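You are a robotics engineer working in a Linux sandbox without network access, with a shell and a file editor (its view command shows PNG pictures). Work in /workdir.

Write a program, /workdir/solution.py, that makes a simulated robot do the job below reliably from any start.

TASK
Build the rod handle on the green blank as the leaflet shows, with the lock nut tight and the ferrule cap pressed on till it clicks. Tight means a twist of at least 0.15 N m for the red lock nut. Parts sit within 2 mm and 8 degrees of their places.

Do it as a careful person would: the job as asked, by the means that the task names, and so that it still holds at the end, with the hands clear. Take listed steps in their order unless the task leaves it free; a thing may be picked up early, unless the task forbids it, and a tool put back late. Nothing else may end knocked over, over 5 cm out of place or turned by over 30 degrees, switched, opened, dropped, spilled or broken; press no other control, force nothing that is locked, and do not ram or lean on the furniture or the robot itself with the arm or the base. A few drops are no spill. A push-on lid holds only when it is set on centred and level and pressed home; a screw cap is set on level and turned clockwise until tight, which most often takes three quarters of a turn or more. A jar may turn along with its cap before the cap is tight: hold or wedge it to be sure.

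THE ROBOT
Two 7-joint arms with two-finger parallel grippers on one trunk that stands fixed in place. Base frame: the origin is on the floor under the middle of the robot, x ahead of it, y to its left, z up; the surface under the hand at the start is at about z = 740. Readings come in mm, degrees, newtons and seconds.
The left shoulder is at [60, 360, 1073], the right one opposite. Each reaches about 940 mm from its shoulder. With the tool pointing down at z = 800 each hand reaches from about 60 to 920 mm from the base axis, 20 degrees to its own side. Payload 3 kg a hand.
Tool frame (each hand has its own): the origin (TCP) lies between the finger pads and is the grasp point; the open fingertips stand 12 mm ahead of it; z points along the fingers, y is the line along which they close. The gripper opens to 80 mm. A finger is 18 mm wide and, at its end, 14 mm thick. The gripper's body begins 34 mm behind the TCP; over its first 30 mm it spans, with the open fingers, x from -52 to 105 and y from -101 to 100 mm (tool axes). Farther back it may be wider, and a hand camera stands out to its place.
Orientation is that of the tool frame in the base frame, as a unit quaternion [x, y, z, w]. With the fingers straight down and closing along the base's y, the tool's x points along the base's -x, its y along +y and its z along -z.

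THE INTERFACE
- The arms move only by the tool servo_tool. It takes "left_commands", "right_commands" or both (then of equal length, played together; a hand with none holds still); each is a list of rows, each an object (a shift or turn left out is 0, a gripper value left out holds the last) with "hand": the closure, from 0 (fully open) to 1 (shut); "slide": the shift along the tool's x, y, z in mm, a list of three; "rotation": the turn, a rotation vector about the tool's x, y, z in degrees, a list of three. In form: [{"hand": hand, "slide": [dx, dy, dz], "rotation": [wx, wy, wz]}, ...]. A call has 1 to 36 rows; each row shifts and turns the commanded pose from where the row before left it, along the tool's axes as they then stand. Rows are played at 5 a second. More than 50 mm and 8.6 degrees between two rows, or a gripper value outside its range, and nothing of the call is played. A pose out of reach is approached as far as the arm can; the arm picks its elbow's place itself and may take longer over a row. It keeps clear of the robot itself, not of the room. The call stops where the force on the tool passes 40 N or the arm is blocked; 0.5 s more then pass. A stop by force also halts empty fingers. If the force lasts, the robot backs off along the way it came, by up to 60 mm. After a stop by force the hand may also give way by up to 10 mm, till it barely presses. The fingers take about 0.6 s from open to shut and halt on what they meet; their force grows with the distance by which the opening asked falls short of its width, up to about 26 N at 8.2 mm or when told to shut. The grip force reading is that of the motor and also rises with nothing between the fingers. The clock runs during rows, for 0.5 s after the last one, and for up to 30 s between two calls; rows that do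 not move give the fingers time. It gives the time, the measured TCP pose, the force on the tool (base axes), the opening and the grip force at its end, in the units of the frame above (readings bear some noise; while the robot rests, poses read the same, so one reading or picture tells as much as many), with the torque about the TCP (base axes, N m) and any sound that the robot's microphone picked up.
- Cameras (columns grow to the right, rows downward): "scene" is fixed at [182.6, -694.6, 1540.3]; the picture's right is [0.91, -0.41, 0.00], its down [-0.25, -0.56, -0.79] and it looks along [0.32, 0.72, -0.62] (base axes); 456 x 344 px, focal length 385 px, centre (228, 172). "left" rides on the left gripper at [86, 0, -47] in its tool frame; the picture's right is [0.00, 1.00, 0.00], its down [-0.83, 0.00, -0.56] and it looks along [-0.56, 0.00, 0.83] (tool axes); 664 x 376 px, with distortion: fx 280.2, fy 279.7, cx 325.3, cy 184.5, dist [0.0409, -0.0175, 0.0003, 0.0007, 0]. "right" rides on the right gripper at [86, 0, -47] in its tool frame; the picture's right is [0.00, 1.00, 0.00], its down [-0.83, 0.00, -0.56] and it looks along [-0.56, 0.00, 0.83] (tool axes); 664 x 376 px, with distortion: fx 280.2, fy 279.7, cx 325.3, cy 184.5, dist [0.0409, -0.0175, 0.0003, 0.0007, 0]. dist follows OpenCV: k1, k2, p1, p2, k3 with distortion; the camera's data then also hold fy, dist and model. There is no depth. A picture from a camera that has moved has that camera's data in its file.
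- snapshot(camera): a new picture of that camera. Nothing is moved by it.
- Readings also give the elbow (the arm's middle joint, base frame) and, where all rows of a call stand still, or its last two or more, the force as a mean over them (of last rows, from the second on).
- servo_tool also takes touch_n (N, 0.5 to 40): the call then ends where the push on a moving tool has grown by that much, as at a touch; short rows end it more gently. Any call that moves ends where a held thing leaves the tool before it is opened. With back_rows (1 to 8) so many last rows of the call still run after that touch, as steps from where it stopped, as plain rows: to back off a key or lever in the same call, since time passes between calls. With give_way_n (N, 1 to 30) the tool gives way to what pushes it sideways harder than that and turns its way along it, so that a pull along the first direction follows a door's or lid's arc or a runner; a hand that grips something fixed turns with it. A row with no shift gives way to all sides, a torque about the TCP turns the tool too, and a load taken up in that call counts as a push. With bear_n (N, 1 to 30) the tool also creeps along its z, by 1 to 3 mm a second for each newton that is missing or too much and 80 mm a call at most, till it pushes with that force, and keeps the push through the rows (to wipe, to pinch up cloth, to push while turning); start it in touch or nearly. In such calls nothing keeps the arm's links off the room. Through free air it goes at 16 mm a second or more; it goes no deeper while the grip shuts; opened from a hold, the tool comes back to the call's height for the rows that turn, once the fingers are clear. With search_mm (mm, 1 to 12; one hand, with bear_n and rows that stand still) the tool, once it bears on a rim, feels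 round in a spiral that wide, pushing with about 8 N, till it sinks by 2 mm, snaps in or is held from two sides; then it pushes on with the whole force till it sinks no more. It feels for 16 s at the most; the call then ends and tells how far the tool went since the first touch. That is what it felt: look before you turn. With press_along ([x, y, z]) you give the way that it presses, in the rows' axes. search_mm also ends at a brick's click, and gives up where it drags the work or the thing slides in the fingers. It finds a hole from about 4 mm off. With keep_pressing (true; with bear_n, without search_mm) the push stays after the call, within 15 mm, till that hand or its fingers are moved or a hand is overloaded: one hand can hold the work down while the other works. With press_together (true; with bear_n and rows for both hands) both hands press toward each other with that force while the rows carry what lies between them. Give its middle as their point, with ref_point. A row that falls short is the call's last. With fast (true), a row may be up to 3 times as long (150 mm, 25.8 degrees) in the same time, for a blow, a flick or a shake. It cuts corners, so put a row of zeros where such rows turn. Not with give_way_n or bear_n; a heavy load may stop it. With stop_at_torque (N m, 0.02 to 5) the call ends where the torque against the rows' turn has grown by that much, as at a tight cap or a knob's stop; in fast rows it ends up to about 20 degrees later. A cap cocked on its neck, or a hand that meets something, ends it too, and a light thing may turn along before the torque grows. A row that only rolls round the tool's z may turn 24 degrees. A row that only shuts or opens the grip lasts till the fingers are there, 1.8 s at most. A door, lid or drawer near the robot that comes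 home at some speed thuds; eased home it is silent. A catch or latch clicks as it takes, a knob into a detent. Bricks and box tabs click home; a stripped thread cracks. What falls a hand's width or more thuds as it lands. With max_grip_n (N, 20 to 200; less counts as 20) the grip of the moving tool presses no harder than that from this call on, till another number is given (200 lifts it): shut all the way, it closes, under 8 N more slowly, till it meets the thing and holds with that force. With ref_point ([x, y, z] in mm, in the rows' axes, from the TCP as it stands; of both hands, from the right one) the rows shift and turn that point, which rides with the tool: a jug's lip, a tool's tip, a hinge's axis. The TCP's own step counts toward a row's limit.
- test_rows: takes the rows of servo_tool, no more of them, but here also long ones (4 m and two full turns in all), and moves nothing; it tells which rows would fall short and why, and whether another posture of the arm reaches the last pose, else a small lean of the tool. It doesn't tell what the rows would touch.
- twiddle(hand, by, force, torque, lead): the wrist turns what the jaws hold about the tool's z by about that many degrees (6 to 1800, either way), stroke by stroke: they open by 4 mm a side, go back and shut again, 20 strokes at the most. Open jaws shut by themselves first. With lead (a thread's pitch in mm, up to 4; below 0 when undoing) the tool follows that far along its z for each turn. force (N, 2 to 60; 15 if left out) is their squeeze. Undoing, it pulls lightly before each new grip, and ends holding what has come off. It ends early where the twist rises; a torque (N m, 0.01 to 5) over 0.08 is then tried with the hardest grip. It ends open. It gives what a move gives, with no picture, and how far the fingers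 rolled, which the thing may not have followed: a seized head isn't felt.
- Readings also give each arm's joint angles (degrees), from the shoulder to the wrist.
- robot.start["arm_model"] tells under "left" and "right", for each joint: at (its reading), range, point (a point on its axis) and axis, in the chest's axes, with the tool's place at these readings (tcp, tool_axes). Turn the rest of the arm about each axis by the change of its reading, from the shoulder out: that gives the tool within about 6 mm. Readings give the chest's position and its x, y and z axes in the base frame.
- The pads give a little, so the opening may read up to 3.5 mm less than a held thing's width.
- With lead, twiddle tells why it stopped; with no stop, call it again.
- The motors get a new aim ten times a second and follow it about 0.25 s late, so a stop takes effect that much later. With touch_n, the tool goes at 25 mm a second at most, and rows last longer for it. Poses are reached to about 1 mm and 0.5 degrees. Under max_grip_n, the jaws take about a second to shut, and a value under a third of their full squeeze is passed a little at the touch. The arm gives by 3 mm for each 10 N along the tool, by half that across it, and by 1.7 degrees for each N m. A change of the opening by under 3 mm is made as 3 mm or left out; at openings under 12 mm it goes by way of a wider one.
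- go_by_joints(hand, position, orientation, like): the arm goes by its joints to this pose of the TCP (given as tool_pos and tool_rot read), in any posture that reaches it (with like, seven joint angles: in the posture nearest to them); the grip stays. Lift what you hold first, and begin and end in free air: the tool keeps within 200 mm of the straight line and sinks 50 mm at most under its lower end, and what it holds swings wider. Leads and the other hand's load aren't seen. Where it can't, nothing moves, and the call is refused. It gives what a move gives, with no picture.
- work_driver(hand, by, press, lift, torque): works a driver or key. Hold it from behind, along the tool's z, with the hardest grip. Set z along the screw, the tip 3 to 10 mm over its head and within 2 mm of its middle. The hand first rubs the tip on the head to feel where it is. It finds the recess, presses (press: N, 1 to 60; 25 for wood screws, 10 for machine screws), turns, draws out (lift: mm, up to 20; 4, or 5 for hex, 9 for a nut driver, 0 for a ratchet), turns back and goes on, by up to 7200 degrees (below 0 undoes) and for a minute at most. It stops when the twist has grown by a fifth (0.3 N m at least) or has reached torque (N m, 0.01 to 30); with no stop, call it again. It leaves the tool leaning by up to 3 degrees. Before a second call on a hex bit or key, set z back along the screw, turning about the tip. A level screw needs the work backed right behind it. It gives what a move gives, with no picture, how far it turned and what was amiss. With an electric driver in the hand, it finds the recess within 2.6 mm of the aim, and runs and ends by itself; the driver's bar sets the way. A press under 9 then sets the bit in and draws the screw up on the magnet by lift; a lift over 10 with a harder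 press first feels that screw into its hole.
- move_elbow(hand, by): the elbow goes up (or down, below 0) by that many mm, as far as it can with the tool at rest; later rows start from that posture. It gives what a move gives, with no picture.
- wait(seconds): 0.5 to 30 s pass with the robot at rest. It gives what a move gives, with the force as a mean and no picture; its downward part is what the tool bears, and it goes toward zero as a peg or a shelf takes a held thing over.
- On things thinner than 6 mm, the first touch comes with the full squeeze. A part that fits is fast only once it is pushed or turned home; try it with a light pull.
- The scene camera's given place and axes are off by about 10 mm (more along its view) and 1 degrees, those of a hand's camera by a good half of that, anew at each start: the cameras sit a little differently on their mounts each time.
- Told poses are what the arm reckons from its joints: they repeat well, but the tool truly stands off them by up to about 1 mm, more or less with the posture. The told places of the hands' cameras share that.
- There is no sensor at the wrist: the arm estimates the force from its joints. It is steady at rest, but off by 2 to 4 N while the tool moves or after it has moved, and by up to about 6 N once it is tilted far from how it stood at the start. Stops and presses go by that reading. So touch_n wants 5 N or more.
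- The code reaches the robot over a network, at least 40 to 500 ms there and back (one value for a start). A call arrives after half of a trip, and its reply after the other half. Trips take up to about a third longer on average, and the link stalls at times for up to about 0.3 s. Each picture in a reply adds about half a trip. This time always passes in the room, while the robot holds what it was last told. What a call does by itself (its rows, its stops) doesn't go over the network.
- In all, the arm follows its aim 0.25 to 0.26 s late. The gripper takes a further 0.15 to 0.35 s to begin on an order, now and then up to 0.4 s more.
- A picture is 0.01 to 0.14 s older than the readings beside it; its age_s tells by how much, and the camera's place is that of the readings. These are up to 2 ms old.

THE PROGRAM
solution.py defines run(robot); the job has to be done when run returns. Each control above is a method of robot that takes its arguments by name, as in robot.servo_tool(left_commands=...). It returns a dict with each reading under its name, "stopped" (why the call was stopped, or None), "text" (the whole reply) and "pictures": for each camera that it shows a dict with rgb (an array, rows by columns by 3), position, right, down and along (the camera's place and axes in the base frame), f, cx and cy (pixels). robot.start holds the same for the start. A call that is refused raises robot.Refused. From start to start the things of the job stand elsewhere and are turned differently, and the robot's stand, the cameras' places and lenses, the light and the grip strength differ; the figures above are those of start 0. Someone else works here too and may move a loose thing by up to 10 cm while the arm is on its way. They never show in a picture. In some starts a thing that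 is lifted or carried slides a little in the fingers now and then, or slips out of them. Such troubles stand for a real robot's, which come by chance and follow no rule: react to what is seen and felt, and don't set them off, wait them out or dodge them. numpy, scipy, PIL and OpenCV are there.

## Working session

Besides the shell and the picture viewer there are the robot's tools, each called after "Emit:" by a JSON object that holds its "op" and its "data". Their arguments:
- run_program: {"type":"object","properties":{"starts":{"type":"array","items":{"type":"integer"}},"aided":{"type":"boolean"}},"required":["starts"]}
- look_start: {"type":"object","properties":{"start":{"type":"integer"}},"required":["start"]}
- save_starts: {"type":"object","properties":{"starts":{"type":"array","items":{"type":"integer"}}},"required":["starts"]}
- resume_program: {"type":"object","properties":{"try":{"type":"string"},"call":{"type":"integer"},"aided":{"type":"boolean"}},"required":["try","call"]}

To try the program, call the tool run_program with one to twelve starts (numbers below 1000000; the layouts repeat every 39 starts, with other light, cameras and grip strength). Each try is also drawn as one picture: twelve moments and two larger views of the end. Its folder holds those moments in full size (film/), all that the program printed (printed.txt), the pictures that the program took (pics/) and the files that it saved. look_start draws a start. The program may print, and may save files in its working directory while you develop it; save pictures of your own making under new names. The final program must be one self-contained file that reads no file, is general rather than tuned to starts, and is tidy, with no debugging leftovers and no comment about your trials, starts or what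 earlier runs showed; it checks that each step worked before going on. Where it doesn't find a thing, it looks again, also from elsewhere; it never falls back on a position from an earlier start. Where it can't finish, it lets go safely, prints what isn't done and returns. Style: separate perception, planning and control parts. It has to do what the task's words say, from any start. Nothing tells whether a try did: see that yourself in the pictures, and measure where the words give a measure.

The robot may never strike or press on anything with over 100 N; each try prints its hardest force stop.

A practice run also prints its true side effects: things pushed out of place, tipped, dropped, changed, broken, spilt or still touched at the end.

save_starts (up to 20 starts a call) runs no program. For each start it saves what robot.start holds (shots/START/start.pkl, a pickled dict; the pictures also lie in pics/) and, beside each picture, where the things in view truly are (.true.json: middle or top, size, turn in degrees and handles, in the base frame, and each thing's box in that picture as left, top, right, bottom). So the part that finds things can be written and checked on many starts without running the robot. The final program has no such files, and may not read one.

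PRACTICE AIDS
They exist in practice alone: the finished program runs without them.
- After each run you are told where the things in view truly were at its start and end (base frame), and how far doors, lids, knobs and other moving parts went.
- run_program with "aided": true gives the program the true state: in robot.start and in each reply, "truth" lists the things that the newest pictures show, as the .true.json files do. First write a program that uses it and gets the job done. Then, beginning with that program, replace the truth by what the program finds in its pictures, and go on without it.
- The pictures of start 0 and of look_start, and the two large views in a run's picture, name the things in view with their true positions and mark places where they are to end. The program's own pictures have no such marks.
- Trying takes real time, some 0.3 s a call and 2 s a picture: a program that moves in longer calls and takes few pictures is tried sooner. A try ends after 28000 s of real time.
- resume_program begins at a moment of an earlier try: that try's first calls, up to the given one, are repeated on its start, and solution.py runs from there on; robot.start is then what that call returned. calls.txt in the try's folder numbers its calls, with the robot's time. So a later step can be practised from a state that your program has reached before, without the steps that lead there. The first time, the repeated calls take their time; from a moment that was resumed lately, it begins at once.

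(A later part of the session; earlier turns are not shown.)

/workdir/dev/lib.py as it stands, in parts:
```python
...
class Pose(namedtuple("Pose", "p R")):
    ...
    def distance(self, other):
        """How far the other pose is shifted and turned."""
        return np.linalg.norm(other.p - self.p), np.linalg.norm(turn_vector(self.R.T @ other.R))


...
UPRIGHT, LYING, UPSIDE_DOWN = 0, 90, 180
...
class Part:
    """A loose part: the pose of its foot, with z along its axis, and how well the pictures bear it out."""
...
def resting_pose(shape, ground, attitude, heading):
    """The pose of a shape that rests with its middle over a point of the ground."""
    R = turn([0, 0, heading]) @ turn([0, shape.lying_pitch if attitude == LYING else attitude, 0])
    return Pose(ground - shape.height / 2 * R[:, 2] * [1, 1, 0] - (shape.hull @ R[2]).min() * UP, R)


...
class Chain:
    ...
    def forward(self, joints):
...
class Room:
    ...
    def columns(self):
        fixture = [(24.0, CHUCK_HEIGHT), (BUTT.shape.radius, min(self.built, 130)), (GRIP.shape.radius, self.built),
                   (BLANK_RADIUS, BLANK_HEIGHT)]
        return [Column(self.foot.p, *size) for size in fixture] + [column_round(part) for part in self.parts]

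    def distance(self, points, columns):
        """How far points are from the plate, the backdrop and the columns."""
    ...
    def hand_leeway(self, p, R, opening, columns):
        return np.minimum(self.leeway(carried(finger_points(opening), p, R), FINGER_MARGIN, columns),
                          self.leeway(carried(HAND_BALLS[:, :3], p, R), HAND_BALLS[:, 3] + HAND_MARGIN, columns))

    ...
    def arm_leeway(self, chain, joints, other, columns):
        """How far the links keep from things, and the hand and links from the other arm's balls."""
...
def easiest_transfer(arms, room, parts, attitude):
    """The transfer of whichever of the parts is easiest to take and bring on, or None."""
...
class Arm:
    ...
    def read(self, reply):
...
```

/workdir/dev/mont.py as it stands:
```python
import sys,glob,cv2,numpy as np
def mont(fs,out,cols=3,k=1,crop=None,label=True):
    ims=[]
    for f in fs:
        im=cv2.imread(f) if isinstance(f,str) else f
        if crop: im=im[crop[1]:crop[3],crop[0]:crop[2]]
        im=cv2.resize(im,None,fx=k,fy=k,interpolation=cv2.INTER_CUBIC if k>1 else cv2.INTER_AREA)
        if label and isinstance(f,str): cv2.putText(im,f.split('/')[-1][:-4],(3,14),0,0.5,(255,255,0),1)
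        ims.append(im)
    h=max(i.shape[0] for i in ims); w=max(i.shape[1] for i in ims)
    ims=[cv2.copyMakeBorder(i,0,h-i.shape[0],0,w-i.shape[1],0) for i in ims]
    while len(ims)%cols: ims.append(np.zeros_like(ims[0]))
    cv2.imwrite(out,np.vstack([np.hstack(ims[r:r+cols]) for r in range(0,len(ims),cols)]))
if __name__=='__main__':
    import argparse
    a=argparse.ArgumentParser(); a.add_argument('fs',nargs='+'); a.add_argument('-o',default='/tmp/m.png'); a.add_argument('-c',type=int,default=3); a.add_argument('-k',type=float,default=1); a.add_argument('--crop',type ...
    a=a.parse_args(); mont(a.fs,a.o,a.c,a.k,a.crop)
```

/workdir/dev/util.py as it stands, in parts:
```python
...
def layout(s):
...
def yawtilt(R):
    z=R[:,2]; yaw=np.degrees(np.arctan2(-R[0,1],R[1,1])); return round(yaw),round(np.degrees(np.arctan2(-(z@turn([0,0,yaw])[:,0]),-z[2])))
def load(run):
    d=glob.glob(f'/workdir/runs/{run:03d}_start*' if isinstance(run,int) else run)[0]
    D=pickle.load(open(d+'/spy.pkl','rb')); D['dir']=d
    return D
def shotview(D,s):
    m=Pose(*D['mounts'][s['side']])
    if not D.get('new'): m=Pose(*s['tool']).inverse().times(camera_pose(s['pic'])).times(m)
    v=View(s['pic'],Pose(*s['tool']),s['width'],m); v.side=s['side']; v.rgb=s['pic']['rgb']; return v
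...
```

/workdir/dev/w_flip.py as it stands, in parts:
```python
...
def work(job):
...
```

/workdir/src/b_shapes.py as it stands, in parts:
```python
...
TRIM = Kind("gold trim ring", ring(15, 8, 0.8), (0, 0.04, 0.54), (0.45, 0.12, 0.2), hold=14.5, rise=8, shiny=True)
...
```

View /tmp/o1.png

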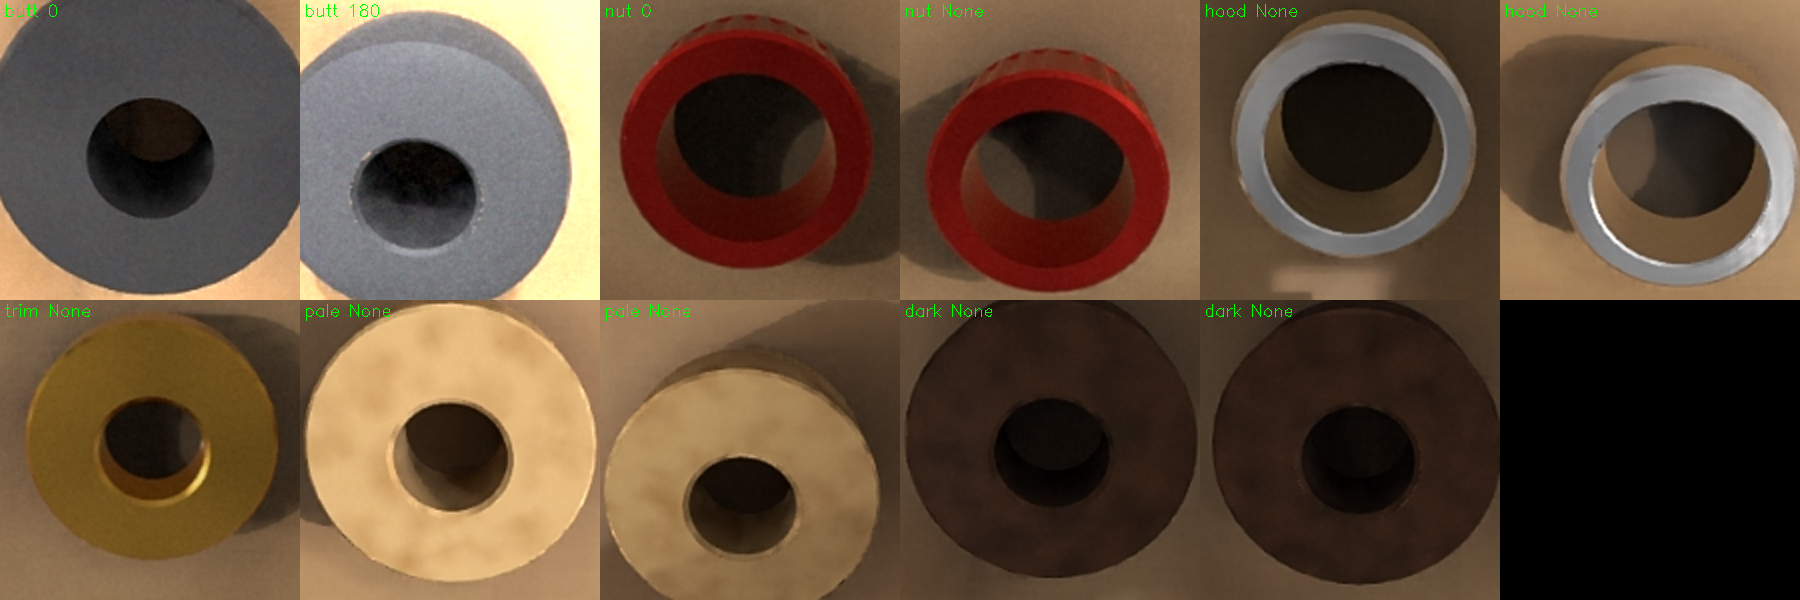

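```bash
cd /workdir
cat > /tmp/a.py <<'E'
from util import *
D=load('runs/027_start0')
for i in range(136,141):
    n,k,r=D['log'][i]; print(i,n,{a:(b if len(str(b))<80 else len(b)) for a,b in k.items()},r.get('right_tool_pos'),r.get('right_joint angles'),r.get('stopped')); 
print(D['log'][138][2]['text'][:900])
print(np.array(D['start']['arm_model']['right']['range']).T)
D=load('runs/027_start1')
for i in range(189,194):
    n,k,r=D['log'][i]; print(i,n,{a:(b if len(str(b))<80 else len(b)) for a,b in k.items()},r.get('right_tool_pos'),r.get('right_joint angles'),r.get('stopped')); 
E
dev/py /tmp/a.py; grep -A3 "\[19[0-4]\]" runs/027_start1/notes.txt | cut -c1-200
```

```text
136 servo_tool {'right_commands': 11} [606.7, -330.8, 1092.4] [5.4, -8.4, -6.7, 130.7, 30.8, 43.7, -71.2] None
137 go_by_joints {'hand': 'right', 'position': [360.0, 200.0, 1098.599422169369], 'like': 7, 'orientation': 4} [360.2, 200.3, 1098.7] [72.4, 23.2, 5.3, 90.9, -54.3, 90.8, -59.9] None
138 servo_tool {'right_commands': 19} [360.4, 200.1, 1004.2] [47.6, 33.7, 36.0, 94.4, -68.2, 94.4, -47.9] None
139 servo_tool {'right_commands': 2, 'max_grip_n': 22.0} [360.3, 200.1, 1003.8] [47.7, 33.7, 35.9, 94.4, -68.2, 94.4, -47.9] None
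140 servo_tool {'right_commands': 4} [359.9, 199.7, 1098.9] [47.5, 27.2, 37.1, 90.2, -64.9, 98.9, -56.2] None
time_s: 323.4
left_tool_pos: [399.7, 479.7, 1150.1]
left_tool_rot: [-0.002, 1.0, -0.001, 0.001]
left_ft_force: [0.6, -0.9, 0.2]
left_torque: [0.17, 0.07, -0.05]
left_width: 29.8
left_grasp_force: 0.1
left_joint angles: [-18.7, -36.3, -0.6, 141.3, -0.2, 74.9, -19.0]
left_elbow: [-53.8, 322.1, 1376.9]
right_tool_pos: [360.4, 200.1, 1004.2]
right_tool_rot: [0.853, -0.228, 0.455, 0.12]
right_ft_force: [1.5, -2.4, 1.1]
right_torque: [0.39, 0.44, -0.34]
right_width: 26.2
right_grasp_force: 20.3
right_joint angles: [47.6, 33.7, 36.0, 94.4, -68.2, 94.4, -47.9]
right_elbow: [179.8, -157.1, 1299.0]
right hand out of reach, approached as far as the arm can: row 6 (row 6: the arm would meet the other arm; short by 10.0 mm and 0.0 degrees)
right joints allow a turn about the tool's z of: [10.0, -160.0]
chest position: [0.0, 0.2, 1073.0]
chest axes: [[1.0, 0.0, 0.0], [0.0, 1.0, 0.0], [0.0, 0.0, 1.0]]
[[-164.  -99. -164.    6. -164.  -33. -209.]
 [ 164.   99.  164.  174.  164.  179.  119.]]
189 servo_tool {'right_commands': 14, 'touch_n': 9} [380.0, -260.1, 758.5] [25.9, 34.6, -0.1, 127.4, -16.4, 73.1, -6.2] stopped in row 14 (right hand): the force on the tool changed by as much as was asked; the commanded pose now lies on the row's line, as far along as the tool got
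190 servo_tool {'right_commands': 5} [380.0, -260.0, 758.4] [25.9, 34.5, -0.1, 127.5, -16.4, 73.1, -6.2] None
191 servo_tool {'right_commands': 10} [380.0, -260.1, 1100.3] [25.6, -3.5, 2.1, 121.5, -15.6, 115.8, -17.0] None
192 go_by_joints {'hand': 'right', 'position': [400.0, -480.0, 1150.0], 'like': 7, 'orientation': [0.0, 1.0, 0.0, 0.0]} [399.7, -480.1, 1150.4] [-18.7, -36.2, -0.5, 141.2, -0.4, 75.0, -19.0] None
193 go_by_joints {'hand': 'right', 'position': [440.6921288839773, -10.519620859465874, 1092.0], 'like': 7, 'orientation': [0.0, 0.9986295347545739, 0.0, -0.052335956242943835]} [440.0, -10.2, 1091.8] [39.7, -3.6, 1.6, 118.7, 4.2, 69.5, 39.6] None
[190]    set down (90,) [ 380.  -260.   756.6] (45, 56) [ 0.  -0.1  1.9] stopped in row 14 (right hand): the force on the tool changed by as much as was asked; the commanded pose now lies on the row's
[192] MISHAP no arm found a way to its work
[205] pale cork ring 0 left cost 3.3 leeway 17 (-115, -28)
[206]    seen 0 [-0.8 -0.6  0. ] 0.68
[209]    again [-0.3 -0.9  0. ] 0.59
```

```bash
cd /workdir; cat > /tmp/a.py <<'E'
from util import *
room,arms=layout(1)
room.parts=[p for p in room.parts if p.kind is not TRIM]
for h in (45,225):
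    part=Part(TRIM,resting_pose(TRIM.shape,np.array([380,-260,740.]),LYING,h)); r2=copy(room); r2.parts=room.parts+[part]
    tr=easiest_transfer(arms,r2,[part],UPSIDE_DOWN)
    for q in tr.routes[:14]:
        j=np.linspace(q.arm.parked_joints,q.joints,25); _,_,p,R=q.arm.chain.forward(j)
        print(h,q.arm.side,yawtilt(q.work[-1].R),round(q.cost,1),q.joints.round(),r2.hand_leeway(p,R,80,r2.columns()).min().round(),r2.arm_leeway(q.arm.chain,j,q.arm.neighbour,r2.columns()).min().round())
    print(len(tr.routes))
room,arms=layout(0)
a=arms[1]; print(room.arm_leeway(a.chain,np.array([[47.6, 33.7, 36.0, 94.4, -68.2, 94.4, -47.9],[72.4, 23.2, 5.3, 90.9, -54.3, 90.8, -59.9]]),a.neighbour,[]))
E
dev/py /tmp/a.py
```

```text
45 right (-135, 56) 14.3 [-122.   57.  141.  155.  153.  -21.   -7.] 45.0 180.0
45 right (-135, 56) 14.8 [-122.   57.  141.  155.  153.  -21.   -7.] 45.0 180.0
45 left (-135, 56) 15.5 [ 77.  48.  -1.  52. -48. 109. -63.] 123.0 -22.0
45 left (-135, 56) 15.8 [ 98.  54. -43.  54. -19. 101. -73.] 95.0 -14.0
45 right (-135, 56) 16.3 [-122.   57.  141.  155.  153.  -21.   -7.] 45.0 180.0
45 left (-135, 56) 16.2 [ 59.  53.  40.  50. -76. 121. -58.] 144.0 -28.0
45 right (-135, 56) 16.8 [-122.   57.  141.  155.  153.  -21.   -7.] 45.0 180.0
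45 left (-135, 56) 17.7 [  49.   67.   76.   50. -109.  134.  -58.] 164.0 -20.0
8
225 left (-135, -28) 8.0 [ 61.  23.  -6.  87.  33.  68. -91.] 124.0 71.0
225 left (-135, -28) 8.4 [ 21.  30.  45.  89.   7.  62. -78.] 108.0 71.0
225 left (-135, -28) 8.7 [  94.   32.  -50.   85.   54.   78. -101.] 101.0 59.0
225 left (-135, -28) 9.1 [  2.  54.  80.  87. -30.  67. -57.] 66.0 71.0
225 left (-135, -28) 9.3 [ 108.   55.  -84.   83.   82.   98. -107.] 70.0 46.0
225 left (-135, -28) 9.6 [  2.  54.  80.  87. -30.  67. -57.] 66.0 71.0
225 right (-135, -28) 9.5 [ -89.   42.  125.  133.  -31.  104. -172.] 75.0 122.0
225 left (-135, -28) 10.0 [ 108.   59.  -88.   83.   85.  101. -107.] 68.0 46.0
225 left (-135, -28) 10.0 [ 61.  23.  -6.  87.  33.  68. -91.] 124.0 71.0
225 right (-135, -28) 9.9 [  21.  -22.    2.  136.   -9.   92. -200.] 141.0 403.0
225 right (-135, -28) 9.9 [ -88.   44.  124.  133.  -32.  105. -171.] 72.0 120.0
225 right (45, 56) 10.8 [ 27.  -3.   1. 122. -16. 115. -17.] 157.0 360.0
225 left (45, 56) 11.1 [54. 24. -4. 92. 62. 72. 70.] 145.0 72.0
225 right (45, 56) 11.3 [-23.  -5.  49. 122. -14. 114. -19.] 157.0 357.0
18
[50.37 33.93]
```

```bash
cd /workdir; cat > /tmp/a.py <<'E'
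import glob,re,json,collections
S=[];A=[]
for f in sorted(glob.glob('runs/02[4-7]*/notes.txt')):
    L=open(f).read().split('\n'); kind=None
    for i,l in enumerate(L):
        m=re.match(r'\[\d+\] (.*) (\d+) (left|right) cost',l)
        if m: kind=m.group(1)[-10:]+' '+m.group(2)
        if '   seen' in l: S.append((float(l.split()[-1]),kind,f[5:16],l.split(']')[0]))
        if '   again' in l: A.append((float(l.split()[-1]),kind,f[5:16],l.split(']')[0]))
print(len(S),sorted(S)[:22]); print(len(A),sorted(A)[:14])
T=collections.defaultdict(list)
for s in range(39):
    for cam in('scene','left','right'):
        for t in json.load(open(f'shots/{s}/pics/000_{cam}.true.json'))['things']: T[t['name']].append((s,t.get('centre') or t.get('middle'),t.get('size')))
for n,v in T.items():
    import numpy as np
    c=np.array([x[1] for x in v]); print(n,len({x[0] for x in v}),c.min(0),c.max(0),v[0][2])
E
python3 /tmp/a.py
```

```text
112 [(0.17, 'd lock nut 90', '026_start41', '[684'), (0.19, ' trim ring 90', '027_start0/', '[173'), (0.26, 'd lock nut 90', '026_start41', '[515'), (0.27, 'd lock nut 90', '026_start41', '[726'), (0.28, 'd lock nut 0', '026_start41', '[519'), (0.28, 'd lock nut 0', '026_start41', '[763'), (0.28, 'd lock nut 90', '026_start41', '[597'), (0.28, 'd lock nut 90', '026_start41', '[643'), (0.28, 'd lock nut 90', '026_start41', '[680'), (0.28, 'd lock nut 90', '026_start41', '[801'), (0.28, 'd lock nut 90', '026_start41', '[805'), (0.29, 'd lock nut 90', '026_start41', '[605'), (0.29, 'd lock nut 90', '026_start41', '[718'), (0.3, 'd lock nut 0', '026_start41', '[722'), (0.3, 'd lock nut 90', '026_start41', '[556'), (0.31, 'd lock nut 0', '026_start41', '[560'), (0.31, 'd lock nut 90', '026_start41', '[759'), (0.34, 'd lock nut 0', '026_start41', '[601'),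 (0.35, 'iding hood 90', '027_start1/', '[146'), (0.38, ' cork ring 90', '027_start1/', '[221'), (0.4, ' butt ring 90', '026_start17', '[88'), (0.41, ' butt ring 0', '026_start41', '[50')]
96 [(0.22, 'd lock nut 0', '026_start41', '[522'), (0.26, 'd lock nut 0', '026_start41', '[563'), (0.26, 'd lock nut 90', '026_start41', '[646'), (0.27, 'd lock nut 0', '026_start41', '[766'), (0.27, 'd lock nut 90', '026_start41', '[608'), (0.29, ' trim ring 0', '027_start1/', '[184'), (0.29, 'd lock nut 90', '026_start41', '[808'), (0.34, ' butt ring 0', '026_start47', '[31'), (0.34, ' butt ring 90', '026_start17', '[91'), (0.35, ' cork ring 0', '027_start1/', '[256'), (0.36, ' butt ring 0', '026_start17', '[39'), (0.36, ' butt ring 0', '026_start47', '[72'), (0.36, ' cork ring 90', '027_start1/', '[270'), (0.37, ' butt ring 0', '026_start55', '[32')]
rubber butt ring 39 [ 390. -329.  749.] [843. 343. 749.] [34.0, 34.0, 18.0]
pale cork ring 39 [ 366. -324.  746.] [870. 494. 746.] [32.0, 32.0, 13.0]
dark cork ring 39 [ 427. -183.  746.] [846. 434. 746.] [32.0, 32.0, 13.0]
gold trim ring 39 [ 436. -385.  744.] [793. 444. 744.] [30.0, 30.0, 8.0]
reel seat 39 [ 404. -482.  777.] [920. 218. 777.] [27.0, 27.0, 74.0]
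sliding hood 39 [ 434. -437.  747.] [858. 289. 747.] [27.0, 27.0, 13.0]
tapered fore grip 38 [ 340. -471.  757.] [855. 241. 757.] [29.0, 29.0, 34.0]
winding check 39 [ 419. -559.  744.] [836. 126. 744.] [22.0, 22.0, 9.0]
red lock nut 39 [ 354. -552.  746.] [818. 164. 746.] [28.0, 28.0, 13.0]
yellow ferrule cap 39 [ 455. -440.  749.] [849. 154. 749.] [19.0, 19.0, 18.0]
leaflet 8 [871. 107. 873.] [936. 375. 873.] [420.0, 193.0, 265.0]
```

```bash
cd /workdir; cat > /tmp/a.py <<'E'
from util import *
D=load('runs/026_start41')
S=[s for s in D['shots'] if s['tag']=='survey']
G={}
for s in S: G.setdefault((s['side'],*np.round(s['tool'][0]/20)),[]).append(s)
print({k:len(v) for k,v in G.items()})
def change(a,b):
    k=np.ones((3,3),np.uint8)
    d=np.maximum(a.image-cv2.dilate(b.image,k),cv2.erode(b.image,k)-a.image).max(axis=2)/(b.image.mean(axis=2)+30)
    return np.clip((d-0.04)/0.06,0,1)
rows=[]
K=list(G)
for key,i,j in ((K[1],0,-1),(K[1],1,-1),(K[13],0,-1)):
    a,b=shotview(D,G[key][j]),shotview(D,G[key][i]); print(key,a.tool.distance(b.tool),np.median(a.image/(b.image+1e-3)))
    rows.append(np.hstack([b.rgb[...,::-1],a.rgb[...,::-1],np.dstack(3*[(255*change(a,b)).astype(np.uint8)])]))
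cv2.imwrite('/tmp/o.png',cv2.resize(np.vstack(rows),None,fx=0.8,fy=0.8,interpolation=cv2.INTER_AREA))
E
dev/py /tmp/a.py
```

```text
{('left', np.float64(24.0), np.float64(9.0), np.float64(54.0)): 2, ('right', np.float64(23.0), np.float64(-10.0), np.float64(54.0)): 9, ('left', np.float64(36.0), np.float64(10.0), np.float64(54.0)): 16, ('right', np.float64(36.0), np.float64(-10.0), np.float64(54.0)): 16, ('left', np.float64(24.0), np.float64(10.0), np.float64(54.0)): 5, ('right', np.float64(24.0), np.float64(-10.0), np.float64(54.0)): 5, ('left', np.float64(22.0), np.float64(19.0), np.float64(55.0)): 7, ('right', np.float64(22.0), np.float64(-19.0), np.float64(55.0)): 5, ('left', np.float64(35.0), np.float64(20.0), np.float64(54.0)): 3, ('right', np.float64(35.0), np.float64(-20.0), np.float64(54.0)): 4, ('left', np.float64(26.0), np.float64(7.0), np.float64(56.0)): 10, ('right', np.float64(26.0), np.float64(-7.0), np.float64(57.0)): 11, ('left', np.float64(37.0), np.float64(7.0), np.float64(54.0)): 7, ('right', np.float64(37.0), np.float64(-7.0), np.float64(54.0)): 3, ('left', np.float64(20.0), np.float64(31.0), np.float64(55.0)): 12, ('right', np.float64(20.0), np.float64(-31.0), np.float64(55.0)): 12, ('left', np.float64(33.0), np.float64(32.0), np.float64(55.0)): 12, ('right', np.float64(33.0), np.float64(-32.0), np.float64(55.0)): 12, ('left', np.float64(23.0), np.float64(10.0), np.float64(54.0)): 4, ('right', np.float64(21.0), np.float64(-19.0), np.float64(55.0)): 7, ('right', np.float64(34.0), np.float64(-20.0), np.float64(54.0)): 8, ('right', np.float64(37.0), np.float64(-8.0), np.float64(54.0)): 9, ('left', np.float64(21.0), np.float64(19.0), np.float64(55.0)): 5, ('left', np.float64(37.0), np.float64(8.0), np.float64(54.0)): 5, ('left', np.float64(23.0), np.float64(9.0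), np.float64(54.0)): 5, ('left', np.float64(34.0), np.float64(20.0), np.float64(54.0)): 9, ('right', np.float64(24.0), np.float64(-9.0), np.float64(54.0)): 2, ('left', np.float64(26.0), np.float64(7.0), np.float64(57.0)): 2, ('right', np.float64(26.0), np.float64(-7.0), np.float64(56.0)): 1}
('right', np.float64(23.0), np.float64(-10.0), np.float64(54.0)) (np.float64(2.4779023386727452), np.float64(0.2098653038458919)) 1.0028436
('right', np.float64(23.0), np.float64(-10.0), np.float64(54.0)) (np.float64(2.282542442102547), np.float64(0.276796269840821)) 1.0746331
('right', np.float64(37.0), np.float64(-7.0), np.float64(54.0)) (np.float64(0.2828427124746833), np.float64(0.3327002791845909)) 0.87869346
```

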